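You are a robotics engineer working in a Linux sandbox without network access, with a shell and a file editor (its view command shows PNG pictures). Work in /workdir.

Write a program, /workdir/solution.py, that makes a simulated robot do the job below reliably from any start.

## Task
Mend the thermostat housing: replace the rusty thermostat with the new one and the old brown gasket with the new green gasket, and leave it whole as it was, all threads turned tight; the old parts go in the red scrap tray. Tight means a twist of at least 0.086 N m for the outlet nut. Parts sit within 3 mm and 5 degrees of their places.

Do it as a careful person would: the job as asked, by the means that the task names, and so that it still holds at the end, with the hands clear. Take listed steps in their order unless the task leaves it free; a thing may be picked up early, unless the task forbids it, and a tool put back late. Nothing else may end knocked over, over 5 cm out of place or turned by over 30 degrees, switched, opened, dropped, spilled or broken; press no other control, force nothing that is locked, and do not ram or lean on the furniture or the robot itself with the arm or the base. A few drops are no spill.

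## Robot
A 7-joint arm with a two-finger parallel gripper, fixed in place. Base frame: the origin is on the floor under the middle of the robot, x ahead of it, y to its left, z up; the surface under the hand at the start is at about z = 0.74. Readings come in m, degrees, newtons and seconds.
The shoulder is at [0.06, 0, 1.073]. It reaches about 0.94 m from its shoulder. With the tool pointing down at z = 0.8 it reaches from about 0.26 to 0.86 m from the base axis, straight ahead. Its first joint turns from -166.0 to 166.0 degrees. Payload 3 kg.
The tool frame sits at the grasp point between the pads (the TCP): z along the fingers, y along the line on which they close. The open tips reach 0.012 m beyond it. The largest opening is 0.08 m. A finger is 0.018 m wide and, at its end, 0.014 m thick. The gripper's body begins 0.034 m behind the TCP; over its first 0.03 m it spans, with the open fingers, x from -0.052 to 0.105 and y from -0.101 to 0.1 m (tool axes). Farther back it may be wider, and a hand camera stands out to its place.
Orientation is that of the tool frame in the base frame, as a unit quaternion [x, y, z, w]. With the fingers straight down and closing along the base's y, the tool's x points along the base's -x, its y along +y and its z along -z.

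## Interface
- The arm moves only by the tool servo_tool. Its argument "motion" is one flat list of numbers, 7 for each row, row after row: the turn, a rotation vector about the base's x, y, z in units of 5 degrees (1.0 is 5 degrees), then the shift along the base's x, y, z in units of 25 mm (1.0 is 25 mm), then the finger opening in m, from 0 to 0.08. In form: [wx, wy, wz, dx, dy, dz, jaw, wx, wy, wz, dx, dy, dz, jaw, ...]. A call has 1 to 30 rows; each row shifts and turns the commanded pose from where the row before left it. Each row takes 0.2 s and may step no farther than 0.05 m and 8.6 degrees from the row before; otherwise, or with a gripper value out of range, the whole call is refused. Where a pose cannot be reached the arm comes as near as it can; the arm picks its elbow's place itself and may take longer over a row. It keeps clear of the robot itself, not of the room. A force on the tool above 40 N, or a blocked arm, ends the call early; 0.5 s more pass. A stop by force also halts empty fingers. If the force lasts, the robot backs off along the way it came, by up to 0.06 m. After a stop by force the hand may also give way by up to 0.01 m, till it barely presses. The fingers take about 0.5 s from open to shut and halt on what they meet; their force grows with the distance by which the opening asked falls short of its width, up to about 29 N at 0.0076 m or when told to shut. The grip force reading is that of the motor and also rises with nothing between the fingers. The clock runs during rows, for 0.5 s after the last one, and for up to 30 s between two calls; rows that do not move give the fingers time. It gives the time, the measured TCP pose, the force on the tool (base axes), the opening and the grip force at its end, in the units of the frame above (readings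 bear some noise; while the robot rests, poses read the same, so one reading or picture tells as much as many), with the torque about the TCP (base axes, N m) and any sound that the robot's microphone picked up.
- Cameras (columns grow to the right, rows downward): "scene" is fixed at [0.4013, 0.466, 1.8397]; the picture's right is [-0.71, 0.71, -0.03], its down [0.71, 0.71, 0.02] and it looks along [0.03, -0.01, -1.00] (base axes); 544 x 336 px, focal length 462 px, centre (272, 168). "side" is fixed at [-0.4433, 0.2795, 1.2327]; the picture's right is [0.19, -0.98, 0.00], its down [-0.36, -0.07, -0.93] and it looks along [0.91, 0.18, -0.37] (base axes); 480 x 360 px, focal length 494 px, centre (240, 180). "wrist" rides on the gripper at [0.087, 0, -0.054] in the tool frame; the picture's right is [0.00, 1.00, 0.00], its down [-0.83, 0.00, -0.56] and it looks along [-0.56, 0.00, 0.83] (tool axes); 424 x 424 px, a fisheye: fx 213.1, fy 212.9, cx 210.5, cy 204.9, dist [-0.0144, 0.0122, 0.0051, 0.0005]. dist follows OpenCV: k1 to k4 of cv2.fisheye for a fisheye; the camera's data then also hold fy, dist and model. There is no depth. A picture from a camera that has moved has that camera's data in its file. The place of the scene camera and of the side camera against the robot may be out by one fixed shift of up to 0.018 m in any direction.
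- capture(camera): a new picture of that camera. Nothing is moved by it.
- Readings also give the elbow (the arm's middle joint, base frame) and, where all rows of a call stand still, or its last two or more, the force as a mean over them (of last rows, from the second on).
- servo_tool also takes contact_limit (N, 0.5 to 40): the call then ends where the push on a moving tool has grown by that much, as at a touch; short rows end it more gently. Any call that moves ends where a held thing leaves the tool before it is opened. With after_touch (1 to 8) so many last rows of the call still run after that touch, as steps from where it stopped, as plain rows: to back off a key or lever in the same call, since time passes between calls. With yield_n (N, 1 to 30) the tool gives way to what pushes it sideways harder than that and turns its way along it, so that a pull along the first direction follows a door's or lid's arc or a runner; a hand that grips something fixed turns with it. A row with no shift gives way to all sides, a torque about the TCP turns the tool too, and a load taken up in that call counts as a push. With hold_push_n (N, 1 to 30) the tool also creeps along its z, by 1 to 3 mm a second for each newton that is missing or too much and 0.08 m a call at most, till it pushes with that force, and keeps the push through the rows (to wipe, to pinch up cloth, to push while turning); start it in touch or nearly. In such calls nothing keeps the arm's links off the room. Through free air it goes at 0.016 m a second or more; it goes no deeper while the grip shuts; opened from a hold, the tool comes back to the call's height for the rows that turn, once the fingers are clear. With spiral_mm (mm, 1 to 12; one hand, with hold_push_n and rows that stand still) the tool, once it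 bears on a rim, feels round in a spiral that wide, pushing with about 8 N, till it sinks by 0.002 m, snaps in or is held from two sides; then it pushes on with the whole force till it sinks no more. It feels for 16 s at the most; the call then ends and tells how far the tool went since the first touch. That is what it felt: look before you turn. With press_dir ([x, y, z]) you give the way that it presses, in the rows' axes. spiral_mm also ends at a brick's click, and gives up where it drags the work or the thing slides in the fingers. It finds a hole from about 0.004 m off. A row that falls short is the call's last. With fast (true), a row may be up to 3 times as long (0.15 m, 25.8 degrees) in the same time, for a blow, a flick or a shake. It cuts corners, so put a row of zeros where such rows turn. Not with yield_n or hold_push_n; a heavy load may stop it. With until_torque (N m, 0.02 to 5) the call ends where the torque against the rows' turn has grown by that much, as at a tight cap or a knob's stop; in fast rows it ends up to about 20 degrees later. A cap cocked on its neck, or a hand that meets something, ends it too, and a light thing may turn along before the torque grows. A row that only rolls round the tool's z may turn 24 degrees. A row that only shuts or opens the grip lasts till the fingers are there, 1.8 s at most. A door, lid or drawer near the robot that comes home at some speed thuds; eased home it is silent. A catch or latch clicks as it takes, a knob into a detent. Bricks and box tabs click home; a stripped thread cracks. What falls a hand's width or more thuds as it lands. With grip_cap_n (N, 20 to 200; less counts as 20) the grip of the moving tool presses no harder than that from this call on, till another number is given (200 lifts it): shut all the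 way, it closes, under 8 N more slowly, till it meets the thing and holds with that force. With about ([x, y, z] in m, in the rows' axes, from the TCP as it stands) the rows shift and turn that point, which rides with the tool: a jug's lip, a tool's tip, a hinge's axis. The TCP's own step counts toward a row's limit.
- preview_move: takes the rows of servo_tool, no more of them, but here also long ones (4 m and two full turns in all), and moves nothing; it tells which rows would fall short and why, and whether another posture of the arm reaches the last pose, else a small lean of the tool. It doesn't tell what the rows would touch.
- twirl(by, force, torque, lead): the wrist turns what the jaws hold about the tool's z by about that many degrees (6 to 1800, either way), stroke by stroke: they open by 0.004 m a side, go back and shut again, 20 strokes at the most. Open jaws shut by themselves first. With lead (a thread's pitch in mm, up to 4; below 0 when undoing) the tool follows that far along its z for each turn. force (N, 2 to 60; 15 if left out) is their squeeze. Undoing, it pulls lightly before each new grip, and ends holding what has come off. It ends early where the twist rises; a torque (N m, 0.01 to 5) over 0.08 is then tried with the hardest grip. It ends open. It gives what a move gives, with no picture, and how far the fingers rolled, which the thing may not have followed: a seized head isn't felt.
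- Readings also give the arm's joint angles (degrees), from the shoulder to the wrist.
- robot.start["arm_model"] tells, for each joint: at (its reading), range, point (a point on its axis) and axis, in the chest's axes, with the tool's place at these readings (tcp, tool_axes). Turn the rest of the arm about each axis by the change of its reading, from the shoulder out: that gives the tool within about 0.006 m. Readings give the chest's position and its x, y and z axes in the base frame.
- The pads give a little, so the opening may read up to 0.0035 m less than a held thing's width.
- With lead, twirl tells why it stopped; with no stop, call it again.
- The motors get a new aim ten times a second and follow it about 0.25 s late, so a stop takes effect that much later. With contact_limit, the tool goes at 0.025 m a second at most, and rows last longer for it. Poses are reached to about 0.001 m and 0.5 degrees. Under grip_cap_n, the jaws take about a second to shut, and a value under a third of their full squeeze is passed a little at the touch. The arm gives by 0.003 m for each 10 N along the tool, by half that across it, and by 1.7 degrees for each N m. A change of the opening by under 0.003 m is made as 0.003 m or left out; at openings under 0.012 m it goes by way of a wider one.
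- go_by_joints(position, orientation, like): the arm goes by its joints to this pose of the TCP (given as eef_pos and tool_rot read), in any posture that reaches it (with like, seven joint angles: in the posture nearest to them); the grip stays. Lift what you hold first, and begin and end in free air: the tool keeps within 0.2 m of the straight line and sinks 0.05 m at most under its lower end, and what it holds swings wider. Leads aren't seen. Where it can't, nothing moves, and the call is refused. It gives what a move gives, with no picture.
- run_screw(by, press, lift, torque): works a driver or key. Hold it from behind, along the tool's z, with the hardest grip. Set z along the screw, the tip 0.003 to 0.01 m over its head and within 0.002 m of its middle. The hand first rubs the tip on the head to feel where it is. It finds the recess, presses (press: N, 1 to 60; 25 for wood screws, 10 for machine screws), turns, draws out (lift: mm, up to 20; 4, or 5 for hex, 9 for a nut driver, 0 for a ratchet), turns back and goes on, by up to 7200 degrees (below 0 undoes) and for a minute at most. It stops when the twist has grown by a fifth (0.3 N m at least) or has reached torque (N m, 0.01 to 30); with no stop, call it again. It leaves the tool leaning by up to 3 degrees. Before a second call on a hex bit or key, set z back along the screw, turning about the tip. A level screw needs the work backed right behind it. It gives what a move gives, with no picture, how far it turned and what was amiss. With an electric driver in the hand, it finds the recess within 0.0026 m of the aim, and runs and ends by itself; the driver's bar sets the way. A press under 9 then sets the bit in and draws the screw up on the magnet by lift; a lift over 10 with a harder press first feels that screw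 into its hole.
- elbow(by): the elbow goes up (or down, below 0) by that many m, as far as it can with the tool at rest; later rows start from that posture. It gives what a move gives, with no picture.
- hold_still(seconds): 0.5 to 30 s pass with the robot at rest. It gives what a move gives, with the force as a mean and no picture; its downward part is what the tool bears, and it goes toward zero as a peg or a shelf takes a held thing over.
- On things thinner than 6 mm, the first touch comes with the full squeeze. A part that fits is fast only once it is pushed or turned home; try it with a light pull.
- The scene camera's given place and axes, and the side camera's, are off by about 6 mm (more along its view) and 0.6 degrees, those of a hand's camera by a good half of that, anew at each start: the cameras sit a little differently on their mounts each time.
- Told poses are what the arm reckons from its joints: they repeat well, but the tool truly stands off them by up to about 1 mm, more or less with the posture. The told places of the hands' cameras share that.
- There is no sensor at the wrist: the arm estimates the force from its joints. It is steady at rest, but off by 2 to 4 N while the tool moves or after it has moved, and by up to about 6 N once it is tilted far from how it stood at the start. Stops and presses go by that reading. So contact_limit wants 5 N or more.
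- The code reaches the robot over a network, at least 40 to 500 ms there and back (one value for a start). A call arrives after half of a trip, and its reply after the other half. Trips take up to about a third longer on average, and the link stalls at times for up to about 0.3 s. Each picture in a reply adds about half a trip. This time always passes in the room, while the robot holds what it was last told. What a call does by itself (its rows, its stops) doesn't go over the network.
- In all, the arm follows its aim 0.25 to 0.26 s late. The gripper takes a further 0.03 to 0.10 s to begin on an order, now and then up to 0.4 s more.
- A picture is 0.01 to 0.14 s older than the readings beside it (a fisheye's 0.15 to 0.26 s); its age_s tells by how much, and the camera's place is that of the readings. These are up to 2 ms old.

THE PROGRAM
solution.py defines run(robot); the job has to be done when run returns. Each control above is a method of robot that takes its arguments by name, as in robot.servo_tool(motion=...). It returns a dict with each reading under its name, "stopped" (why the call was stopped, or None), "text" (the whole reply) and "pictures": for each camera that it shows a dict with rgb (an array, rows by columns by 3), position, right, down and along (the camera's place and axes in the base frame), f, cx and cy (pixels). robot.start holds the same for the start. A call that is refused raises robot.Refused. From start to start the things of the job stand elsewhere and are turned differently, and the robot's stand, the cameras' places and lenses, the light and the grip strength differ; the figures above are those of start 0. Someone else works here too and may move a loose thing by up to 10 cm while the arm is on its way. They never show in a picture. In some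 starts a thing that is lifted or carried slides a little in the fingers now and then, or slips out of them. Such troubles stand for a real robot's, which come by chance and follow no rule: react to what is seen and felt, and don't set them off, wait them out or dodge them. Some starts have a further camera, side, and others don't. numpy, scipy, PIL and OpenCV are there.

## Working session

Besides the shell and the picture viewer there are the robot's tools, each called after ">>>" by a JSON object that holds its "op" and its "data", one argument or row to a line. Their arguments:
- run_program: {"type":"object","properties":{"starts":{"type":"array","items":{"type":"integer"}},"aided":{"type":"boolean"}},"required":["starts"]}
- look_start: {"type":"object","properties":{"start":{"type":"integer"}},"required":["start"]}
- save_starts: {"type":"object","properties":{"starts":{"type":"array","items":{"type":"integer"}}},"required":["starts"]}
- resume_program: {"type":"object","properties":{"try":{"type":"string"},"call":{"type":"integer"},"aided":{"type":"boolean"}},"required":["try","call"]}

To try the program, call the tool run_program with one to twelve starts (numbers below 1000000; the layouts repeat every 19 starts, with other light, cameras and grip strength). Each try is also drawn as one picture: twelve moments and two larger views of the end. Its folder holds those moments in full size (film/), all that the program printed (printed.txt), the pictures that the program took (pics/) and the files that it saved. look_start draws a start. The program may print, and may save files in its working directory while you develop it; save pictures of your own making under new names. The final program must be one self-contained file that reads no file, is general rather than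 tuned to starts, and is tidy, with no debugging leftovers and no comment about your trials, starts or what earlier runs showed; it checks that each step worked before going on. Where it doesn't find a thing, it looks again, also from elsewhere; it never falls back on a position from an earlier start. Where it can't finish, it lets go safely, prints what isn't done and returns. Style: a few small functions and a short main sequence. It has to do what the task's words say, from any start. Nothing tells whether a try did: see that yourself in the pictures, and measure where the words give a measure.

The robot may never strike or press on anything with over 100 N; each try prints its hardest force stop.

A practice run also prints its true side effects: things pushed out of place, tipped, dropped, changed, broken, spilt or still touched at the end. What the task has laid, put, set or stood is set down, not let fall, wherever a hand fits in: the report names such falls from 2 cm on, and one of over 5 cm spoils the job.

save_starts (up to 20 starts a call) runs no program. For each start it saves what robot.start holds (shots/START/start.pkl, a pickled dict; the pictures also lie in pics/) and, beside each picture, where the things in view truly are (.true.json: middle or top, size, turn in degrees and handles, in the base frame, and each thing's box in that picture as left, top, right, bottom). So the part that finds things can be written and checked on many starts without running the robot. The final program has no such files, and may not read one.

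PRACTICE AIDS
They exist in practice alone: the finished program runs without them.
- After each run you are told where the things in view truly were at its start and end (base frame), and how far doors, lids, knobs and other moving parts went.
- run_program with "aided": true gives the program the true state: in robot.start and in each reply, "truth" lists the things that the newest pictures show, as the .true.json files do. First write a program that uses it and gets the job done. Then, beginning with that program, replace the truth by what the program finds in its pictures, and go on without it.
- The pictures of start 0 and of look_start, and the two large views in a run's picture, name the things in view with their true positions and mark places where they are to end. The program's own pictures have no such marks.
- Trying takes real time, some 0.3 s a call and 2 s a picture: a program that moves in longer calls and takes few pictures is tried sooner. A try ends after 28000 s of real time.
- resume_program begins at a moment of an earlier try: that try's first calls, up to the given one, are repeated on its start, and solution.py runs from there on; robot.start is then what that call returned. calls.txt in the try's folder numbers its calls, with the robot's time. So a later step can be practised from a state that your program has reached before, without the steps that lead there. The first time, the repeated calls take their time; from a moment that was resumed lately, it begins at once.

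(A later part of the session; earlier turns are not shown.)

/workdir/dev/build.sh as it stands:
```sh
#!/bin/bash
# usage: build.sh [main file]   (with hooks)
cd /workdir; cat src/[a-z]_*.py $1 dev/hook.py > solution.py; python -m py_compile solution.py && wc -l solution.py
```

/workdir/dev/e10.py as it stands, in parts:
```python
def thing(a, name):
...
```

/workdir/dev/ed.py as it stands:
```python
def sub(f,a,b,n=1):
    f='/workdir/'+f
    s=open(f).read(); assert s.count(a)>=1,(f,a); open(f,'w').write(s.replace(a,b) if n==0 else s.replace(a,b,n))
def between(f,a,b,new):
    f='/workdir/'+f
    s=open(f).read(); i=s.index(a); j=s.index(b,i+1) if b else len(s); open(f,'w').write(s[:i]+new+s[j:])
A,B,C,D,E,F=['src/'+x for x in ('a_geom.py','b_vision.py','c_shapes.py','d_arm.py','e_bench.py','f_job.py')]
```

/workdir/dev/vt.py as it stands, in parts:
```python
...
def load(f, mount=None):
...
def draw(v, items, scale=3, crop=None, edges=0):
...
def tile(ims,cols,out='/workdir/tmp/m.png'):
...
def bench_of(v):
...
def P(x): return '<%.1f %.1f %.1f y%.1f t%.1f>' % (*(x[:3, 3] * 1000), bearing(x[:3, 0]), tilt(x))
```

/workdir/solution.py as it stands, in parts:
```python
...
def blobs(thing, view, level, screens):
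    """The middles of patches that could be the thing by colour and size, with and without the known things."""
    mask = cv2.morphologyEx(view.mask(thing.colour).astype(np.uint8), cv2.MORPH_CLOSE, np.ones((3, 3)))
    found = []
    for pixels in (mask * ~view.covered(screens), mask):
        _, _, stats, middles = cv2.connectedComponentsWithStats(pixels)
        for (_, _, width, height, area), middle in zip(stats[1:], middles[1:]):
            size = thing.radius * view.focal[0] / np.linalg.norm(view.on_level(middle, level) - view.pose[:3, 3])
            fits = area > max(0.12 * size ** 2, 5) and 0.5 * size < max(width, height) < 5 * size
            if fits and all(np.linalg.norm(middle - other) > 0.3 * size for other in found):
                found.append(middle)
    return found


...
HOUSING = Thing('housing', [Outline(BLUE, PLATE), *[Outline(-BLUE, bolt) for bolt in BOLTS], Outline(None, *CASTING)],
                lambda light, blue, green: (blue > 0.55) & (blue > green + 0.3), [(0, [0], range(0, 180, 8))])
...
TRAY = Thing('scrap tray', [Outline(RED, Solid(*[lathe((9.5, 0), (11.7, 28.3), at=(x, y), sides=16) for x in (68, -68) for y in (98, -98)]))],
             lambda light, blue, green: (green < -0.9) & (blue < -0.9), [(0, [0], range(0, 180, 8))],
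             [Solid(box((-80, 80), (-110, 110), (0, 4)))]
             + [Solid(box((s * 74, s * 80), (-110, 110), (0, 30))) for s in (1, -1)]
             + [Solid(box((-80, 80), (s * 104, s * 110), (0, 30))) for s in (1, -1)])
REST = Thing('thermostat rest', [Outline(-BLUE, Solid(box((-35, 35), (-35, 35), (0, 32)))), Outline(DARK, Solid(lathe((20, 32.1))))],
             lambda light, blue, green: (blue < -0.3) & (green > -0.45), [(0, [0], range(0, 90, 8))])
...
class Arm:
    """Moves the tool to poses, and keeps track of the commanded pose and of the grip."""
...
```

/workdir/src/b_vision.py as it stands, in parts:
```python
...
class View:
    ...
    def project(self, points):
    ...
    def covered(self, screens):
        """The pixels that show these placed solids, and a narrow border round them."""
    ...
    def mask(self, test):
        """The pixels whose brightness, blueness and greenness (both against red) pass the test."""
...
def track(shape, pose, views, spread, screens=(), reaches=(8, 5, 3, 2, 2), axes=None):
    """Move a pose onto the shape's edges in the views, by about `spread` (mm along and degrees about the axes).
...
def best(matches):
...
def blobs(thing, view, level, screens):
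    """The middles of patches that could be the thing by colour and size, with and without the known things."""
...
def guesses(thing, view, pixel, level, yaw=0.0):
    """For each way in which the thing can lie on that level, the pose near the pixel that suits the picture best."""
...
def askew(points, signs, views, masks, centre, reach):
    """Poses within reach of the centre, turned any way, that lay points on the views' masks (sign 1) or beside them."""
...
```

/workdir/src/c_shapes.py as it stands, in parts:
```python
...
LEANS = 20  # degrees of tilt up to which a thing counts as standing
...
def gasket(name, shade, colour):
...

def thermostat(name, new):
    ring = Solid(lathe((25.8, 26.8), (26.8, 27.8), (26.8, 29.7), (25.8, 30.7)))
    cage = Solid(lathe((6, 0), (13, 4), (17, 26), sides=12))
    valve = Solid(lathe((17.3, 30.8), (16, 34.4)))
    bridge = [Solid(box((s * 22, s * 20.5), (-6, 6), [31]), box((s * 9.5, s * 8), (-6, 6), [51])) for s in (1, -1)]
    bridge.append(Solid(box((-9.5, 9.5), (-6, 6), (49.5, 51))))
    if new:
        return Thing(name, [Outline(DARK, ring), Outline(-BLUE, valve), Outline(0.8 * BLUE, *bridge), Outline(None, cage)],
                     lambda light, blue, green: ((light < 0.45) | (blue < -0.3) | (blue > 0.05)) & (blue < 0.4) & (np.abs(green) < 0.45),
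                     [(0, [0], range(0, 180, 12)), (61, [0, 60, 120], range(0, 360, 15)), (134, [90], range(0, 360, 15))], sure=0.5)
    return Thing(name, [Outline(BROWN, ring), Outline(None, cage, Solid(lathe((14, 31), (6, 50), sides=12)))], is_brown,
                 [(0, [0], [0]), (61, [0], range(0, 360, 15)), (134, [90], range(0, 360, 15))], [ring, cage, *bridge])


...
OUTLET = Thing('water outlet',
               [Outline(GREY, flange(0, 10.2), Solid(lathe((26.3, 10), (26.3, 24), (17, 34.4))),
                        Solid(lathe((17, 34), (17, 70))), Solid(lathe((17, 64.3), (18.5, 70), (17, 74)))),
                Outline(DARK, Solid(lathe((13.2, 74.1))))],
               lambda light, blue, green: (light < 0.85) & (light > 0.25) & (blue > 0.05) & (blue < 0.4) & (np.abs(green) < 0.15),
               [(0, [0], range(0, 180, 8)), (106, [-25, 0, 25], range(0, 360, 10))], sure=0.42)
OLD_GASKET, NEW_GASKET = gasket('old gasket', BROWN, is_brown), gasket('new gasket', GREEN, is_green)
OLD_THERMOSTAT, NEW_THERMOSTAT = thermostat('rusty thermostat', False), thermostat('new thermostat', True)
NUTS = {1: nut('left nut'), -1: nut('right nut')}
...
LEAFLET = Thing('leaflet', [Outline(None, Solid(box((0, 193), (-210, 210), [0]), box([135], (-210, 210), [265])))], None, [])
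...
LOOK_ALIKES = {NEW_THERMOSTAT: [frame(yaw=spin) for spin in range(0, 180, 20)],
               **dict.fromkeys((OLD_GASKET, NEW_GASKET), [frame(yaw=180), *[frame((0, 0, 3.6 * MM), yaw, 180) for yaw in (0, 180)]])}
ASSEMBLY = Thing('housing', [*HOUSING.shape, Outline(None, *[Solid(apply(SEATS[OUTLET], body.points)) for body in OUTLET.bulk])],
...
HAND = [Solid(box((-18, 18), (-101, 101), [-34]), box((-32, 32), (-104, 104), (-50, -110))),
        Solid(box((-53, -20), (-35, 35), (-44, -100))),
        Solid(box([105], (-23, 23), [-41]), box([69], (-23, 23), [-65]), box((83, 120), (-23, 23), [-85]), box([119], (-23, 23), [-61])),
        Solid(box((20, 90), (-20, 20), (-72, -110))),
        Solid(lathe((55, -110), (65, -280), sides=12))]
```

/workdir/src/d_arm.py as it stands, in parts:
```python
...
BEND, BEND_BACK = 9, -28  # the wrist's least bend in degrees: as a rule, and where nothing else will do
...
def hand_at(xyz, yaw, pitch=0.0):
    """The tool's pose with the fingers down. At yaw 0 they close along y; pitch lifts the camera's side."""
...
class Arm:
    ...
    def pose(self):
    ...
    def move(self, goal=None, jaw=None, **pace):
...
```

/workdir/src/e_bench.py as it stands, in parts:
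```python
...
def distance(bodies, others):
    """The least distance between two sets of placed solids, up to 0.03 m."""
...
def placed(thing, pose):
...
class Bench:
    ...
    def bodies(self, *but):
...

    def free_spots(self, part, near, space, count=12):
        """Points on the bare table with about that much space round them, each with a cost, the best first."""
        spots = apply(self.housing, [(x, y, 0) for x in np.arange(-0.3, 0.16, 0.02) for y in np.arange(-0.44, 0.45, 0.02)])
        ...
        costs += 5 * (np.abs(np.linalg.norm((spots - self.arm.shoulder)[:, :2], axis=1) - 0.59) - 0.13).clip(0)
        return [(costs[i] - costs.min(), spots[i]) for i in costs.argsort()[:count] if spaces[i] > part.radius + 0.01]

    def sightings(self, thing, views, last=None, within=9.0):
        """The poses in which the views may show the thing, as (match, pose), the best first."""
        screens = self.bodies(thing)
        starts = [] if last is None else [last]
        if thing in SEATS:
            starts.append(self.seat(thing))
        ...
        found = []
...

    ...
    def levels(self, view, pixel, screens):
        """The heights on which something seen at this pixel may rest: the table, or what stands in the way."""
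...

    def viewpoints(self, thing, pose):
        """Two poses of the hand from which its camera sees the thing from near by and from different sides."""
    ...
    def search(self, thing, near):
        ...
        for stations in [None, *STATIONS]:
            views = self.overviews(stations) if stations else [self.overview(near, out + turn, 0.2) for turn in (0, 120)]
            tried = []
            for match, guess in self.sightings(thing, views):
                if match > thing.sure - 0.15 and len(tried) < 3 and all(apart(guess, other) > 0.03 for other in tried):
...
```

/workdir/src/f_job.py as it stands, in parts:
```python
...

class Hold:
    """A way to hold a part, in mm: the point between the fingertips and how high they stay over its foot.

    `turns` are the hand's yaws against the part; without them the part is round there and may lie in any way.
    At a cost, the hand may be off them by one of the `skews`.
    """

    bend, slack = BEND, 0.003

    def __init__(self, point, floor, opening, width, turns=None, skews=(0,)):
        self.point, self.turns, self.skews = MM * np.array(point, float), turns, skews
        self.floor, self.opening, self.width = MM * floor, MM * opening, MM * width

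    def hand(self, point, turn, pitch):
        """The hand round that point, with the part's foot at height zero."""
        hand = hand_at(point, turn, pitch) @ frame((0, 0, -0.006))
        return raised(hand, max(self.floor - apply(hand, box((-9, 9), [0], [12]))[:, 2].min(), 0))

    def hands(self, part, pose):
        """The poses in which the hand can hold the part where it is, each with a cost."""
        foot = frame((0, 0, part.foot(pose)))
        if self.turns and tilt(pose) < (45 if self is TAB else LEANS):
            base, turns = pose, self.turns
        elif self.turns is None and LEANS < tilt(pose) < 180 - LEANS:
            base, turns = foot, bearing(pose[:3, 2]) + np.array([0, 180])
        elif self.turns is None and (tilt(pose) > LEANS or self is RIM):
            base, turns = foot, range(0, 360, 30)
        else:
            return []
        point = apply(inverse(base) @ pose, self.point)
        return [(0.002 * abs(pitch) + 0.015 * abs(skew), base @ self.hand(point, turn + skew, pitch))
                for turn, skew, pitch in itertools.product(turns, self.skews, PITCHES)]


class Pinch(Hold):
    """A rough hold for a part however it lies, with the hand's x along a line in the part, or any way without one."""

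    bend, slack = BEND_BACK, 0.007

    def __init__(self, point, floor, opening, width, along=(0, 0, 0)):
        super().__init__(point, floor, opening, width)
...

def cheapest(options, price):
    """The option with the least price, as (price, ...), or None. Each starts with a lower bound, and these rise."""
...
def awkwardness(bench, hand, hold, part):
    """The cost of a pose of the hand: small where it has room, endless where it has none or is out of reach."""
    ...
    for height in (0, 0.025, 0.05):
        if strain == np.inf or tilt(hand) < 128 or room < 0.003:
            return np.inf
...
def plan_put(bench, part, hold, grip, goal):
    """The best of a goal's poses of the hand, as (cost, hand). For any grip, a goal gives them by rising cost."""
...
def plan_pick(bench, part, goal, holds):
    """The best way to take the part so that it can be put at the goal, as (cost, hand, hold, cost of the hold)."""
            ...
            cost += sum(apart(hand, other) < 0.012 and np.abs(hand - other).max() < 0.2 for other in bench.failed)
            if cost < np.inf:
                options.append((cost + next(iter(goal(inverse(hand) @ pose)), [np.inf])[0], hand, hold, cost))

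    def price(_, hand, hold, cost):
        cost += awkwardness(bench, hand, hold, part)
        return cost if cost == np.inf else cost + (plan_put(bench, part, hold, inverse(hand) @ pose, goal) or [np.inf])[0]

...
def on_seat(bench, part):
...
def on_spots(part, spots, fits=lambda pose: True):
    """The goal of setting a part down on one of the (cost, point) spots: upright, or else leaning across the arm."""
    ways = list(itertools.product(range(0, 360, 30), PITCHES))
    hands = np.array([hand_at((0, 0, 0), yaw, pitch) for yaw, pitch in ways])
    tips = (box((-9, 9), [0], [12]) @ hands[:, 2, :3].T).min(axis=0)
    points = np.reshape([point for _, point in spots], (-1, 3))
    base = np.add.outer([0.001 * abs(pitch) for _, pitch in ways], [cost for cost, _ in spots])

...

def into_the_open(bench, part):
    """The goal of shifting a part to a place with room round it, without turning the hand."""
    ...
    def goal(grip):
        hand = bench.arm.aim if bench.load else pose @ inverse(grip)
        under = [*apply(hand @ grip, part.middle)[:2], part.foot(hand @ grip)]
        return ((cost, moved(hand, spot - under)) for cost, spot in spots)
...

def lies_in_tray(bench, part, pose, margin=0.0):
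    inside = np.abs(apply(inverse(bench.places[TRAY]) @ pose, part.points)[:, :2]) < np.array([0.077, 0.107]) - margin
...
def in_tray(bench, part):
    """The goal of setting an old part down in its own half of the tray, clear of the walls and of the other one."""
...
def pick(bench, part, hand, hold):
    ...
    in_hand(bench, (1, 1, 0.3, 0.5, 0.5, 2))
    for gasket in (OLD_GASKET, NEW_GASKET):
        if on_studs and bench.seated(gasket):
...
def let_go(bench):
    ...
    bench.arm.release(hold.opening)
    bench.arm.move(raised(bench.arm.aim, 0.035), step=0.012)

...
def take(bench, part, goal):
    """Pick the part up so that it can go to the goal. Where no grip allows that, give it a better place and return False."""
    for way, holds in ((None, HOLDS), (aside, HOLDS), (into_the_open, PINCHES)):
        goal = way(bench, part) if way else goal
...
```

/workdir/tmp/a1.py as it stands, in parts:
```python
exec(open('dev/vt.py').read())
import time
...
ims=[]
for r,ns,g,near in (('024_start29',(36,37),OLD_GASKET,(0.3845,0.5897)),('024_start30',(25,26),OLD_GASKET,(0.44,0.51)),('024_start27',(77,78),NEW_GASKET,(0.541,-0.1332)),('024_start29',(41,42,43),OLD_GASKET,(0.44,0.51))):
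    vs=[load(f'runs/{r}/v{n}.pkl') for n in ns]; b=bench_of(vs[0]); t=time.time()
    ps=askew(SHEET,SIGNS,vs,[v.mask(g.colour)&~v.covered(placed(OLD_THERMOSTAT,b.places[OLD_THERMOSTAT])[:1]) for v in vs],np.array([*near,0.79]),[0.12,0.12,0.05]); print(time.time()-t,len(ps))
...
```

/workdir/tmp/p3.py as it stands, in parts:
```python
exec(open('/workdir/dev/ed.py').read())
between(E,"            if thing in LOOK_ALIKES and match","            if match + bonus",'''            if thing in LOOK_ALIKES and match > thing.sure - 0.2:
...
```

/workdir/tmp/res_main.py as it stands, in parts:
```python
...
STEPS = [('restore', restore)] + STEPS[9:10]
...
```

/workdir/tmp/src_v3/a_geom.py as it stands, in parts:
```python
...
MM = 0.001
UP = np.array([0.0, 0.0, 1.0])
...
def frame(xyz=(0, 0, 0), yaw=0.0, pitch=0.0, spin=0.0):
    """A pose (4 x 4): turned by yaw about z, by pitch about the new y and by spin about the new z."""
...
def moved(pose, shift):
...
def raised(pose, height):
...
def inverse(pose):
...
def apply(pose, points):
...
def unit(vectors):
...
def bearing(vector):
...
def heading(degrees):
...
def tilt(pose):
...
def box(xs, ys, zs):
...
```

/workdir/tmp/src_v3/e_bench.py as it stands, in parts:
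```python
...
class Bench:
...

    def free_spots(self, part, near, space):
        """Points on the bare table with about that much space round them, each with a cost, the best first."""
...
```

View /workdir/tmp/m.png

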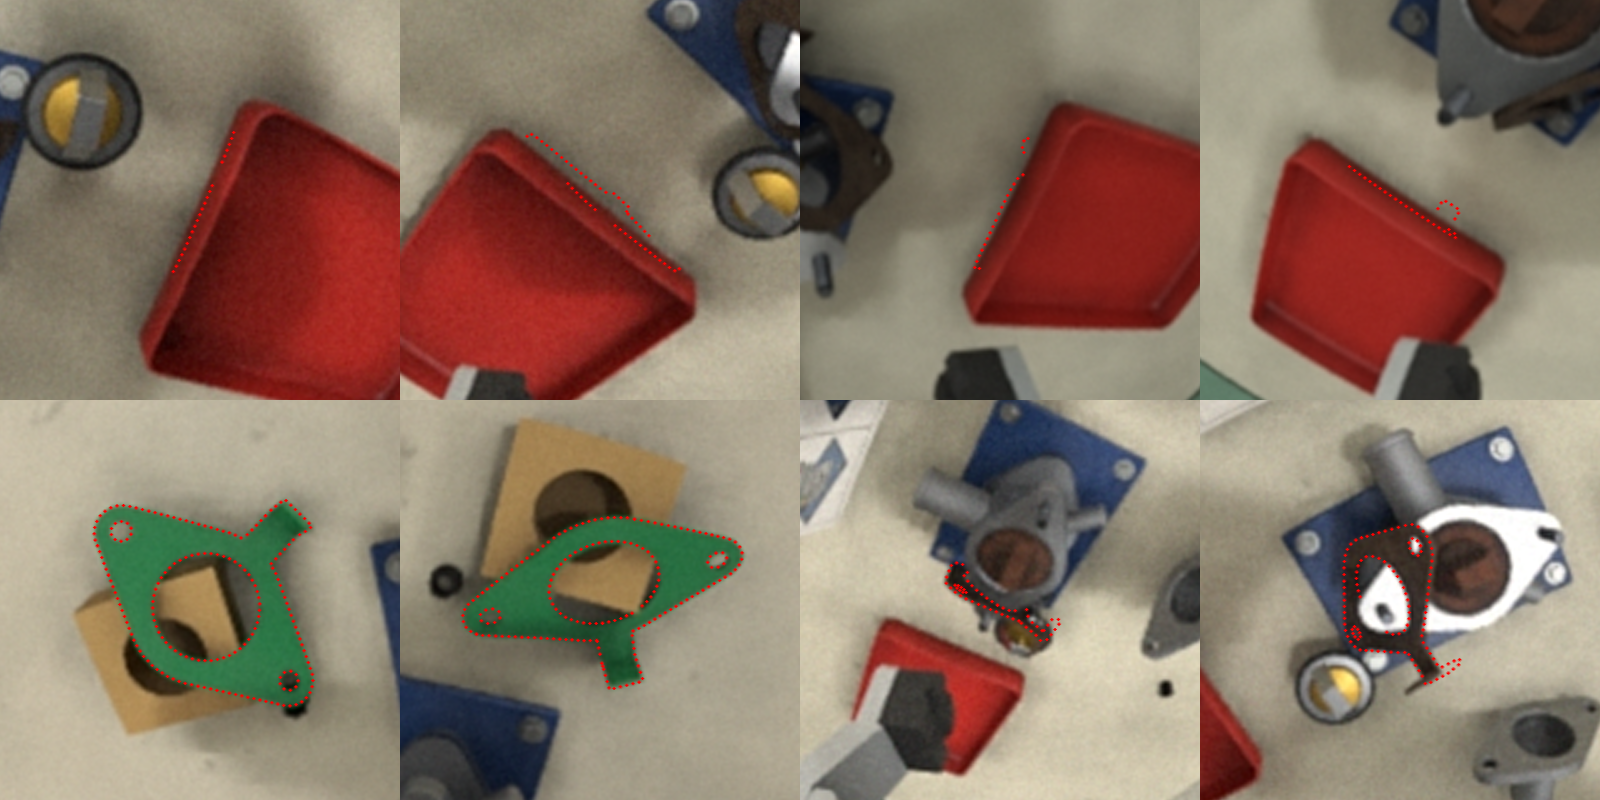

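```bash
cd /workdir; cp -r src tmp/src_v4; python - <<'E'
exec(open('dev/ed.py').read())
sub(C,'''def thermostat(name, new):''','''def stencil(thing):
    """Points in the plane of a gasket's sheet, with signs: 1 for those on it and -1 for those just beside it."""
    grid = box(range(-52, 46, 7), range(-70, 71, 7), [1.8])
    out = np.maximum(np.min([solid.distance(grid) for solid in thing.bulk], axis=0), 0.0246 - np.hypot(*grid[:, :2].T))
    keep = (out < 0) | (out > 0.003) & (out < 0.012)
    return grid[keep], -np.sign(out[keep])


def thermostat(name, new):''')
sub(C,'''OLD_GASKET, NEW_GASKET = gasket(''','''GASKETS = OLD_GASKET, NEW_GASKET = gasket(''')
sub(C,'dict.fromkeys((OLD_GASKET, NEW_GASKET)','dict.fromkeys(GASKETS',0)
sub(F,'dict.fromkeys((OLD_GASKET, NEW_GASKET)','dict.fromkeys(GASKETS',0)
sub(F,'for gasket in (OLD_GASKET, NEW_GASKET):','for gasket in GASKETS:')
sub(E,'''    def sightings(self, thing, views, last=None, within=9.0):
        """The poses in which the views may show the thing, as (match, pose), the best first."""
        screens = self.bodies(thing)
        starts = [] if last is None else [last]
''','''    def sightings(self, thing, views, last=None, within=9.0, hunches=()):
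        """The poses in which the views may show the thing, as (match, pose), the best first."""
        screens = self.bodies(thing)
        starts = [*hunches] if last is None else [last]
''')
sub(E,'''    def viewpoints(self''','''    def propped(self, thing, views, near):
        """Guesses at how a gasket may lean or hang on something near that point."""
        rusty = placed(OLD_THERMOSTAT, self.places[OLD_THERMOSTAT])[:1] if OLD_THERMOSTAT in self.places else []
        masks = [ndimage.binary_opening(view.mask(thing.colour) & ~view.covered(rusty), np.ones((3, 3))) for view in views]
        return askew(*stencil(thing), views, masks, [*near[:2], self.table + 0.05], [0.12, 0.12, 0.05])

    def viewpoints(self''')
sub(E,'''            tried = []
            for match, guess in self.sightings(thing, views):''','''            tried, hunches = [], self.propped(thing, views, near) if thing in GASKETS else []
            for match, guess in self.sightings(thing, views, hunches=hunches):''')
sub(E,'for turn in (0, 120)]','for turn in (0, 120, -70)]')

between(F,'class Hold:','def cheapest(','''class Hold:
    """A way to hold a part, in mm: the point between the fingertips and how high they stay over its foot.

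    `turns` are the hand's yaws against the part; without them the part is round there and may lie in any way.
    At a cost, the hand may be off them by one of the `skews`.
    """

    bend, slack, depth = BEND, 0.003, 0.006

    def __init__(self, point, floor, opening, width, turns=None, skews=(0,)):
        self.point, self.turns, self.skews = MM * np.array(point, float), turns, skews
        self.floor, self.opening, self.width = MM * floor, MM * opening, MM * width

    def hand(self, point, turn, pitch):
        """The hand round that point, with the part's foot at height zero."""
        hand = hand_at(point, turn, pitch) @ frame((0, 0, self.depth - 0.012))
        return raised(hand, max(self.floor - apply(hand, box((-9, 9), [0], [12]))[:, 2].min(), 0))

    def hands(self, part, pose):
        """The poses in which the hand can hold the part where it is, each with a cost."""
        foot = frame((0, 0, part.foot(pose)))
        if self.turns and tilt(pose) < (45 if self is TAB else LEANS):
            base, turns = pose, self.turns
        elif self.turns is None and LEANS < tilt(pose) < 180 - LEANS:
            base, turns = foot, bearing(pose[:3, 2]) + np.array([0, 180])
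        elif self.turns is None and (tilt(pose) > LEANS or self is RIM):
            base, turns = foot, range(0, 360, 30)
        else:
            return []
        point = apply(inverse(base) @ pose, self.point)
        return [(0.002 * abs(pitch) + 0.015 * abs(skew), base @ self.hand(point, turn + skew, pitch))
                for turn, skew, pitch in itertools.product(turns, self.skews, PITCHES)]


class Pinch(Hold):
    """A rough hold for a part however it lies: across a line in the part, square to one, or any way without them."""

    bend, slack = BEND_BACK, 0.007

    def __init__(self, point, floor, opening, width, along=(0, 0, 0), across=None, depth=6):
        super().__init__(point, floor, opening, width)
        self.along, self.across, self.depth = along, across, MM * depth

    def hands(self, part, pose):
        line = pose[:3, :3] @ self.along if self.across is None else np.cross(pose[:3, :3] @ self.across, UP)
        if self.across is not None and np.linalg.norm(line) < 0.8:
            return []
        ways = [(bearing(line) + turn, skew) for turn in (0, 180) for skew in SKEWS]
        if np.hypot(*line[:2]) < 0.5:
            ways = [(turn, 0) for turn in range(0, 360, 15)]
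        foot = part.foot(pose)
        point = apply(pose, self.point) - foot * UP
        return [(0.002 * abs(pitch) + 0.015 * abs(skew) + 40 * abs(off),
                 raised(self.hand(point + off * heading(turn + skew), turn + skew, pitch), foot))
                for (turn, skew), pitch, off in itertools.product(ways, PITCHES, (0, -0.004, 0.004, -0.007, 0.007))]


class Faces(Hold):
    """A hold for a gasket that stands steeply: by its faces, near its upper edge."""

    bend = BEND_BACK

    def hands(self, part, pose):
        normal, (points, signs) = pose[:3, 2], stencil(part)
        if abs(normal[2]) > 0.77:
            return []
        down, ring = unit(normal * normal[2] - UP), apply(pose, points[(signs > 0) & (points[:, 0] > -0.025)])
        upper = ring[np.abs(ring @ down - (apply(pose, part.points) @ down).min() - 0.016) < 0.01]
        bases = [np.r_[np.c_[np.cross(way, down), way, down, point], [[0, 0, 0, 1]]] for way in (normal, -normal) for point in upper]
        return [(0.002 * abs(pitch), base @ frame(pitch=pitch) @ frame((0, 0, -0.004))) for base in bases for pitch in PITCHES]


PITCHES = (0, -15, 15, -23, 23, 30, 38, 45, 50)
SKEWS = (0, -10, 10, -20, 20)
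TAB, TAB_SIDES = Hold((-55.6, 0, 10.5), 4.5, 18, 2.4, (90, -90), SKEWS), Pinch((-52, 0, 6), 2, 32, 17.4, across=(0, 1, 0))
WALLS = [Pinch(30.3 * heading(turn) + 1.5 * UP, 0.6, 24, 11.4, across=heading(turn), depth=depth)
         for depth in (6, 1.5) for turn in (0, 28, -28, 150, -150)]
BRIDGE, RIM = Hold((0, 0, 44), 38, 30, 11.5, (0, 180)), Hold((0, 0, 29), 2, 68, 53, None, SKEWS)
FLATS, COLLAR = Hold((0, 0, 9), 4, 24, 12.4, range(0, 360, 60), (0, -15, 15, 30)), Hold((0, 0, 3), 1.6, 26, 16, None, SKEWS)
NECK, LYING_NECK = Hold((0, 0, 51), 40, 55, 34, range(0, 360, 30)), Hold((0, 0, 52), 2, 55, 34)
HOLDS = {OLD_GASKET: [TAB, TAB_SIDES], NEW_GASKET: [TAB], OLD_THERMOSTAT: [RIM, BRIDGE], NEW_THERMOSTAT: [BRIDGE, RIM],
         OUTLET: [NECK, LYING_NECK], **dict.fromkeys(NUTS.values(), [FLATS, COLLAR])}
PINCHES = {**dict.fromkeys(GASKETS, [TAB_SIDES, Faces((0, 0, 0), 0, 30, 2.4), *WALLS]),
           **dict.fromkeys((OLD_THERMOSTAT, NEW_THERMOSTAT), [Pinch((0, 0, 28), 2, 70, 47)]),
           **dict.fromkeys(NUTS.values(), [Pinch((0, 0, 5), 1.6, 24, 14)]), OUTLET: [Pinch((0, 0, 52), 2, 55, 34, (0, 0, 1))]}


''')
sub(F,'''        if strain == np.inf or tilt(hand) < 128 or room < 0.003:''','''        if strain == np.inf or room < 0.003:''')
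sub(F,'''            if cost < np.inf:
                options''','''            if cost < np.inf and tilt(hand) > 128:
                options''')
sub(F,'''        cost += awkwardness(bench, hand, hold, part)
        return''','''        if distance([(solid, hand) for solid in HAND], placed(part, pose)) < 0.003:
            return np.inf
        cost += awkwardness(bench, hand, hold, part)
        return''')
sub(F,'''    ways = list(itertools.product(range(0, 360, 30), PITCHES))
    hands = np.array([hand_at((0, 0, 0), yaw, pitch) for yaw, pitch in ways])
''','''    leans = [frame(pitch=pitch) for pitch in PITCHES]
    if part in GASKETS:
        leans += [frame(pitch=65), frame(pitch=80), *[frame(yaw=90, pitch=roll, spin=-90) for roll in (40, -40)]]
    hands = np.array([hand_at((0, 0, 0), yaw) @ lean for yaw in range(0, 360, 30) for lean in leans])
''')
sub(F,'[0.001 * abs(pitch) for _, pitch in ways]','[0.001 * (180 - tilt(hand)) for hand in hands]')
between(F,'def into_the_open(','def lies_in_tray(','')
sub(F,'(into_the_open, PINCHES)','(aside, PINCHES)')
sub(F,'''    bench.arm.move(raised(bench.arm.aim, 0.035), step=0.012)''','''    hand = bench.arm.aim
    bench.arm.move(moved(hand, 0.035 * (UP if abs(hand[2, 1]) < 0.3 else -hand[:3, 2])), step=0.012)''')
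sub(E,'near, space, count=12):','near, space):')
sub(E,'[:count]','[:12]')
E
cat > tmp/p1.py <<'E'
exec(open('dev/vt.py').read())
import time
def report(b,g):
    for way,holds in ((None,HOLDS),(aside,HOLDS),(aside,PINCHES)):
        t=time.time(); goal=way(b,g) if way else (in_tray(b,g) if g in(OLD_GASKET,OLD_THERMOSTAT) else on_seat(b,g))
        pl=plan_pick(b,g,goal,holds)
        if pl:
            grip=inverse(pl[1])@b.places[g]; pp=plan_put(b,g,pl[2],grip,goal)
            print('  plan',way and way.__name__,round(pl[0],2),P(pl[1]),type(pl[2]).__name__,pl[2].point*1000,pl[2].depth,'put',P(pp[1]),'part',P(pp[1]@grip),'%.1fs'%(time.time()-t)); return
        print('  none %.1fs'%(time.time()-t))
if __name__=='__main__':
  for r,ns,g,near in (('024_start29',(36,37),OLD_GASKET,(0.3845,0.5897)),('024_start30',(25,26),OLD_GASKET,(0.44,0.51)),('024_start27',(77,78),NEW_GASKET,(0.541,-0.1332)),('024_start26',(39,40),OLD_GASKET,(0.6,0.05)),('024_start24',(63,64),NEW_THERMOSTAT,(0.6,0.05)),('024_start24',(80,81),NEW_THERMOSTAT,(0.6,0.05))):
    vs=[load(f'runs/{r}/v{n}.pkl') for n in ns]; b=bench_of(vs[0]); t=time.time()
    if '30' in r: b.places.pop(OUTLET,None)
    s=b.sightings(g,vs,hunches=b.propped(g,vs,near) if g in GASKETS else [])
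    print(r,'%.1fs'%(time.time()-t),[(round(m,2),P(p)) for m,p in s[:4]])
    b.places[g]=s[0][1]; report(b,g)
E
python tmp/p1.py
```

```text
024_start29 8.9s [(np.float64(0.44), '<413.6 555.2 796.6 y49.7 t117.5>'), (np.float64(0.43), '<413.6 555.2 796.6 y49.7 t117.6>'), (np.float64(0.3), '<424.8 548.3 799.7 y-143.9 t95.4>'), (np.float64(0.3), '<410.6 553.7 792.8 y48.8 t114.2>')]
  none 0.0s
  none 0.0s
  plan aside 0.82 <453.6 550.2 841.1 y-137.4 t144.7> Faces [0. 0. 0.] 0.006 put <25.5 493.1 834.4 y-90.0 t140.0> part <62.3 484.1 787.7 y82.0 t50.0> 1.6s
024_start30 9.9s [(np.float64(0.47), '<392.9 515.7 784.8 y69.9 t62.4>'), (np.float64(0.43), '<393.2 516.1 783.5 y69.5 t61.6>'), (np.float64(0.41), '<392.0 514.6 788.3 y72.3 t65.2>'), (np.float64(0.39), '<389.6 514.9 786.4 y69.2 t118.2>')]
  plan None 1.77 <367.3 475.7 755.9 y-149.0 t157.0> Pinch [-52.   0.   6.] 0.006 put <249.0 770.0 779.7 y30.0 t150.0> part <217.4 727.4 763.0 y-124.0 t18.3> 2.0s
024_start27 6.6s [(np.float64(0.94), '<524.0 -164.8 767.8 y-61.4 t29.3>'), (np.float64(0.94), '<524.0 -164.8 767.9 y-61.3 t29.4>'), (np.float64(0.94), '<524.0 -164.8 767.9 y-61.4 t29.4>'), (np.float64(0.94), '<524.0 -164.8 767.8 y-61.4 t29.4>')]
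  none 0.0s
  none 0.0s
  plan aside 0.53 <536.2 -187.5 790.0 y-151.4 t180.0> Pinch [30.3  0.   1.5] 0.006 put <561.8 -392.6 790.4 y150.0 t180.0> part <574.7 -370.4 768.2 y-120.0 t29.3> 0.6s
024_start26 8.7s [(np.float64(0.52), '<635.0 72.3 747.0 y75.6 t12.2>'), (np.float64(0.52), '<635.0 72.8 749.9 y75.1 t169.9>'), (np.float64(0.52), '<635.0 72.8 749.9 y75.1 t169.9>'), (np.float64(0.52), '<634.9 72.7 749.9 y75.1 t170.1>')]
  none 2.6s
  none 2.5s
  plan aside 1.4 <652.6 102.3 755.9 y-174.4 t150.0> Pinch [30.3  0.   1.5] 0.006 put <557.7 -419.2 757.1 y150.0 t157.0> part <527.0 -434.0 745.8 y38.8 t9.0> 11.9s
024_start24 9.6s [(np.float64(0.5), '<670.8 399.4 782.2 y31.3 t133.9>'), (np.float64(0.45), '<501.1 402.6 776.4 y44.6 t138.6>'), (np.float64(0.43), '<291.8 459.5 795.2 y-87.7 t131.9>'), (np.float64(0.42), '<499.5 396.3 811.0 y72.9 t139.1>')]
  none 0.6s
  plan aside 1.88 <682.9 379.6 767.6 y-58.6 t157.0> Hold [ 0.  0. 29.] 0.006 put <584.5 231.7 767.5 y-60.0 t130.0> part <574.1 249.7 749.6 y30.0 t60.9> 0.2s
024_start24 7.0s [(np.float64(0.38), '<541.8 419.0 779.5 y-0.1 t134.1>'), (np.float64(0.38), '<529.7 408.3 749.6 y-112.4 t61.1>'), (np.float64(0.38), '<414.6 550.6 780.9 y137.5 t4.2>'), (np.float64(0.35), '<398.1 791.1 783.2 y-102.1 t130.8>')]
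  none 0.1s
  none 0.2s
  plan aside 2.34 <545.7 399.9 766.0 y-165.0 t180.0> Pinch [ 0.  0. 28.] 0.006 put <601.6 218.1 766.4 y-120.0 t130.0> part <590.3 237.5 774.1 y37.3 t107.7> 2.2s
```

```bash
cd /workdir; cat > tmp/t1.py <<'E'
exec(open('dev/vt.py').read())
vs=[load(f'runs/024_start24/v{n}.pkl') for n in (63,64,80,81)]; b=bench_of(vs[0])
print([t for t in vs[2].truth if 'new' in t['name'] and 'therm' in t['name']], P(b.places[LEAFLET]))
g=NEW_THERMOSTAT; ims=[]
for v in vs:
    px=v.project(np.array([[0.579,0.606,0.762]]))[0]
    bl=blobs(g,v,b.table,b.bodies(g)); near=min(bl,key=lambda q:np.linalg.norm(q-px)); print(px,near,b.levels(v,near,b.bodies(g)))
    gs=list(guesses(g,v,px,b.table)); r=[track(g.shape,p,vs[2:],(8,8,5,8,8,8),b.bodies(g),(7,4,2,2)) for p in gs]; r2=[track(g.shape,p,vs[2:],(8,8,5,8,8,8),b.bodies(g,LEAFLET),(7,4,2,2)) for p in gs]
    print([(round(m,2),P(p)) for m,p in r+r2])
    ims.append(draw(v,[(g.shape,best(r2)[1])],4,110))
    m=v.mask(g.colour).astype(np.uint8)*255; c=np.clip(px.astype(int),55,368); ims.append(cv2.resize(m[c[1]-55:c[1]+55,c[0]-55:c[0]+55],(440,440))[...,None].repeat(3,2))
tile(ims,4)
E
python tmp/t1.py
```

```text
[{'name': 'new thermostat', 'centre': [0.579, 0.606, 0.764], 'size': [0.054, 0.054, 0.051], 'yaw': -177.0, 'tilt': 130, 'foot_top_z': [0.727, 0.801]}] <530.3 685.5 739.7 y57.0 t0.0>
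[167.65 243.12] [ 33.33 184.37] [np.float64(0.7422026390045459)]
[(np.float64(0.13), '<567.3 596.4 742.6 y110.3 t1.3>'), (np.float64(0.19), '<596.7 614.0 752.4 y-43.1 t56.4>'), (np.float64(0.5), '<558.3 604.3 780.1 y84.8 t130.0>'), (np.float64(0.13), '<567.3 596.4 742.6 y110.3 t1.3>'), (np.float64(0.19), '<596.7 614.0 752.4 y-43.1 t56.4>'), (np.float64(0.5), '<558.3 604.3 780.1 y84.8 t130.0>')]
[129.23  51.47] [88.09 33.88] []
[(np.float64(0.18), '<573.5 608.9 734.7 y48.3 t4.8>'), (np.float64(0.16), '<596.2 618.8 746.9 y-35.5 t55.1>'), (np.float64(0.49), '<558.3 604.3 780.1 y90.7 t130.0>'), (np.float64(0.18), '<573.5 608.9 734.7 y48.3 t4.8>'), (np.float64(0.16), '<596.2 618.8 746.9 y-35.5 t55.1>'), (np.float64(0.49), '<558.3 604.3 780.1 y90.7 t130.0>')]
[192.82 228.35] [279.63 130.59] [np.float64(0.7396526390045459), np.float64(0.752102639004546)]
[(np.float64(0.14), '<576.9 607.1 737.8 y128.4 t9.3>'), (np.float64(0.2), '<573.1 628.2 746.3 y35.0 t57.0>'), (np.float64(0.49), '<558.3 604.3 780.1 y98.1 t130.0>'), (np.float64(0.14), '<576.9 607.1 737.8 y128.4 t9.3>'), (np.float64(0.2), '<573.1 628.2 746.3 y35.0 t57.0>'), (np.float64(0.49), '<558.3 604.3 780.1 y98.1 t130.0>')]
[159.2  187.76] [197.09 276.38] [np.float64(0.7396526390045459)]
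[(np.float64(0.15), '<578.1 607.1 736.2 y9.3 t3.9>'), (np.float64(0.25), '<607.1 596.7 752.0 y173.5 t58.4>'), (np.float64(0.3), '<595.4 598.6 778.2 y-111.7 t132.6>'), (np.float64(0.15), '<578.1 607.1 736.2 y9.3 t3.9>'), (np.float64(0.25), '<607.1 596.7 752.0 y173.5 t58.4>'), (np.float64(0.3), '<595.4 598.6 778.2 y-111.7 t132.6>')]
```

View /workdir/tmp/m.png

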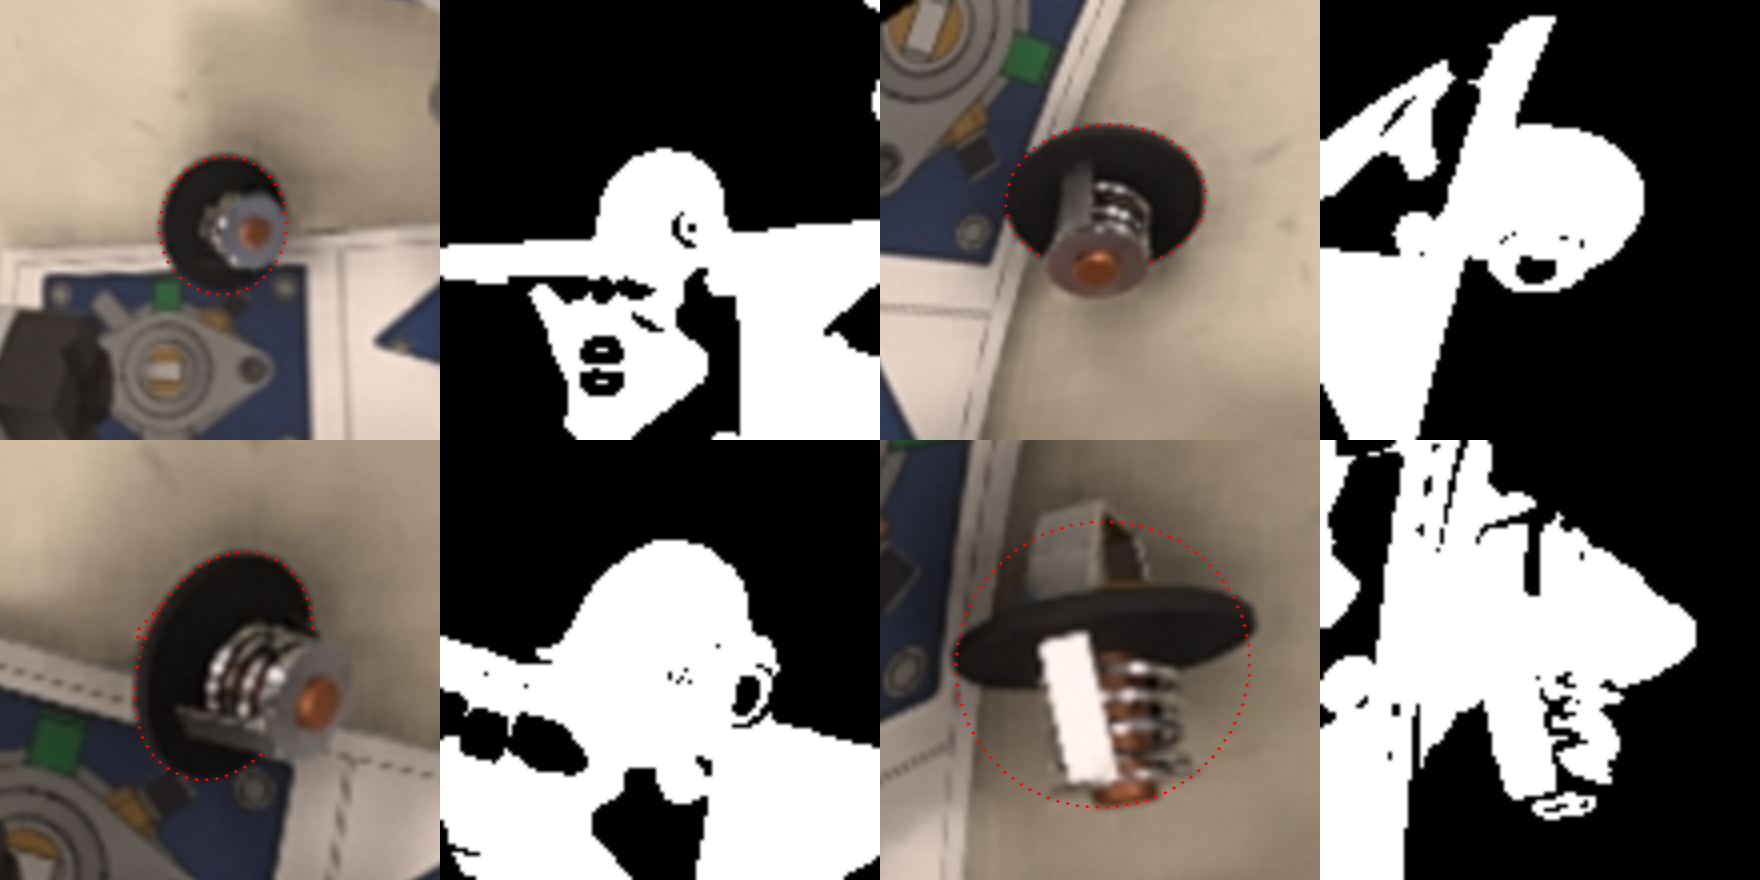

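```bash
cd /workdir; python - <<'E'
exec(open('dev/ed.py').read())
sub(B,'''by colour and size, with and without the known things."""''','''by colour and size: clear of known things, whole, or dark only."""''')
sub(B,'for pixels in (mask * ~view.covered(screens), mask):','for pixels in (mask * ~view.covered(screens), mask, mask * (view.tones[0] < 0.25)):')
sub(C,'(134, [90], range(0, 360, 15))], sure=0.5)','(132, [0, 90], range(0, 360, 15))], sure=0.45)')
sub(C,'(134, [90], range(0, 360, 15))], [ring','(132, [90], range(0, 360, 15))], [ring')
E
cat > dev/res.sh <<'E'
#!/bin/bash
# usage: res.sh RUN:CALL:FIRST_STEP:LAST_STEP ...  -> solution.py that goes on from those calls with the bench as it was known
cd /workdir
python - "$@" > tmp/res_main.py <<'P'
import sys,pickle,glob,base64,zlib,numpy as np
sts=[]
for arg in sys.argv[1:]:
    run,call,a,b=arg.split(':'); call=int(call)
    vs=[pickle.load(open(f,'rb')) for f in glob.glob(f'runs/{run}/v*.pkl')]
    v=max((v for v in vs if v['call']<=call),key=lambda v:v['call']); d=pickle.load(open(f'runs/{run}/bench.pkl','rb'))
    clock=float([l for l in open(f'runs/{run}/calls.txt') if l.startswith(f'{call} ')][0].split()[1])
    sts.append(dict(clock=clock,a=int(a),b=int(b),bare=np.packbits(d['bare']).tobytes(),n=len(d['bare']),corner=d['corner'].tolist(),mount=v['mount'].tolist(),table=float(v['table']),places={k:p.tolist() for k,p in v['places'].items()},jaw=float(v['jaw'])))
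print(f'''

def restore(bench):
    st = _ST[0]
    things = {{t.name: t for t in [HOUSING, OUTLET, OLD_GASKET, NEW_GASKET, OLD_THERMOSTAT, NEW_THERMOSTAT, *NUTS.values(), TRAY, REST, LEAFLET]}}
    n = st['n']; bench.bare = np.unpackbits(np.frombuffer(st['bare'], np.uint8))[:n * n].reshape(n, n) > 0
    bench.corner, bench.mount, bench.table = np.array(st['corner']), np.array(st['mount']), st['table']
    bench.places = {{things[k]: np.array(p) for k, p in st['places'].items()}}; bench.arm.jaw = st['jaw']
    return True
import pickle, base64, zlib
_ST = pickle.loads(zlib.decompress(base64.b64decode({base64.b64encode(zlib.compress(pickle.dumps(sts)))!r})))
_init = Arm.__init__
def _init2(self, robot):
    if 'arm_model' not in robot.start: robot.start['arm_model'] = dict(point=[[0.06, 0, 0]] * 2)
    _ST.sort(key=lambda st: abs(st['clock'] - robot.start['clock']))
    STEPS[:] = [('restore', restore)] + STEPS[_ST[0]['a']:_ST[0]['b']]
    _init(self, robot)
Arm.__init__ = _init2
''')
P
dev/build.sh tmp/res_main.py
E
python tmp/p1.py 2>&1 | tail -8 | cut -c1-250; grep -E "DROP" runs/024_start26/log.txt; grep -n "Stuck" runs/024_start26/log.txt | head -3
dev/res.sh 024_start24:501:6:7 024_start29:353:4:5 024_start30:299:3:5 024_start27:577:7:8 024_start26:$(python -c "
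import pickle;print(pickle.load(open('runs/024_start26/v40.pkl','rb'))['call'])"):4:5;  python -c "
import pickle;print(pickle.load(open('runs/024_start26/v40.pkl','rb'))['call'])"
```

```text
  none 2.6s
  plan aside 1.4 <652.6 102.3 755.9 y-174.4 t150.0> Pinch [30.3  0.   1.5] 0.006 put <557.7 -419.2 757.1 y150.0 t157.0> part <527.0 -434.0 745.8 y38.8 t9.0> 12.1s
024_start24 19.4s [(np.float64(0.89), '<558.8 604.9 778.7 y84.2 t130.9>'), (np.float64(0.89), '<558.7 604.6 778.6 y-179.4 t130.7>'), (np.float64(0.57), '<281.0 456.8 783.6 y13.5 t133.7>'), (np.float64(0.51), '<669.8 402.0 783.4 y108.6 t132.0>')]
  none 0.1s
  plan aside 2.68 <578.6 604.9 765.2 y22.5 t157.0> Hold [ 0.  0. 29.] 0.006 put <595.4 214.6 769.6 y-60.0 t130.0> part <590.7 237.8 773.3 y8.5 t105.2> 0.2s
024_start24 13.8s [(np.float64(0.49), '<558.3 604.3 780.1 y98.0 t130.0>'), (np.float64(0.38), '<529.7 408.3 749.6 y-112.4 t61.1>'), (np.float64(0.38), '<414.6 550.6 780.9 y137.5 t4.2>'), (np.float64(0.37), '<542.5 421.7 780.8 y90.3 t132.0>')]
  none 0.1s
  plan aside 2.65 <578.3 604.4 766.9 y22.7 t157.0> Hold [ 0.  0. 29.] 0.006 put <595.4 214.6 769.7 y-60.0 t130.0> part <590.7 237.8 772.9 y14.1 t104.2> 0.2s
 247  427.9     DROP 7 <513.8 -163.9 821.1 y-72.3 t164.8>
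 345  623.5     DROP 5 <536.9 110.6 878.4 y-67.3 t179.7>
 404  731.5     DROP 6 <579.1 114.8 907.0 y-90.8 t179.7>
 589 1017.1     DROP 3 <439.1 -253.2 854.8 y-179.9 t165.1>
 667 1137.8     DROP 1 <401.9 310.8 786.1 y-113.9 t165.2>
237: 374  674.0  ! scrap Stuck the old gasket lies where the hand cannot take it
598:1039 1682.2  ! scrap Stuck the old gasket lies where the hand cannot take it
1715 solution.py
374
```

>>> {"op": "resume_program", "data": {
  "try": "024_start29",
  "call": 353,
  "aided": true
}}

```text
start 29: the program ran to its end; ended at 922 s after 70 calls; force stops 0; side effects: none; picture: runs/025_start29/film.png
truly, at the start (base frame, m): new thermostat middle [0.34, 0.558, 0.765], turned -129.0 degrees; new green gasket middle [0.657, 0.222, 0.749], turned 77.0 degrees; water outlet middle [0.445, 0.516, 0.85], turned -45.0 degrees; outlet nut middle [0.409, 0.553, 0.829], turned -45.0 degrees; outlet nut middle [0.482, 0.479, 0.829], turned -45.0 degrees; old brown gasket middle [0.438, 0.509, 0.819], turned -45.0 degrees; red scrap tray inside top [0.24, 0.721, 0.744], turned -45.0 degrees; thermostat rest middle [0.552, 0.354, 0.756], turned -45.0 degrees
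truly, at the end (base frame, m): new thermostat middle [0.34, 0.558, 0.766], turned -129.0 degrees; new green gasket middle [0.657, 0.222, 0.749], turned 77.0 degrees; water outlet middle [0.322, 0.389, 0.767], turned -57.0 degrees; outlet nut middle [0.205, 0.456, 0.746], turned 107.0 degrees; outlet nut middle [0.39, 0.318, 0.746], turned 0.0 degrees; rusty thermostat middle [0.445, 0.516, 0.805], turned -45.0 degrees; old brown gasket middle [0.405, 0.551, 0.806], turned -3.0 degrees; red scrap tray inside top [0.24, 0.721, 0.744], turned -45.0 degrees; red scrap tray middle [0.24, 0.721, 0.755], turned -45.0 degrees
The thermostat and the gasket are replaced, both nuts are tight and the old parts lie in the tray.
```

>>> {"op": "resume_program", "data": {
  "try": "024_start26",
  "call": 374,
  "aided": true
}}

```text
start 26: the program ran to its end; ended at 1164 s after 223 calls; force stops 0; side effects: none; picture: runs/026_start26/film.png
truly, at the start (base frame, m): new thermostat middle [0.668, -0.318, 0.765], turned -97.0 degrees; new green gasket middle [0.673, -0.154, 0.749], turned 154.0 degrees; water outlet middle [0.58, 0.0, 0.85], turned -90.0 degrees; outlet nut middle [0.58, 0.052, 0.829], turned -90.0 degrees; outlet nut middle [0.58, -0.052, 0.829], turned -90.0 degrees; old brown gasket middle [0.569, 0.0, 0.819], turned -90.0 degrees; red scrap tray inside top [0.58, 0.29, 0.744], turned -90.0 degrees
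truly, at the end (base frame, m): new thermostat middle [0.668, -0.318, 0.765], turned -97.0 degrees; new green gasket middle [0.673, -0.154, 0.749], turned 154.0 degrees; water outlet middle [0.4, -0.32, 0.777], turned -89.0 degrees; outlet nut middle [0.381, 0.34, 0.746], turned -30.0 degrees; outlet nut middle [0.483, -0.089, 0.746], turned 1.0 degrees; rusty thermostat middle [0.58, 0.0, 0.805], turned -90.0 degrees; old brown gasket middle [0.58, 0.334, 0.753], turned -30.0 degrees; red scrap tray inside top [0.58, 0.29, 0.744], turned -90.0 degrees; red scrap tray middle [0.58, 0.29, 0.755], turned -90.0 degrees
The thermostat and the gasket are replaced, both nuts are tight and the old parts lie in the tray.
```

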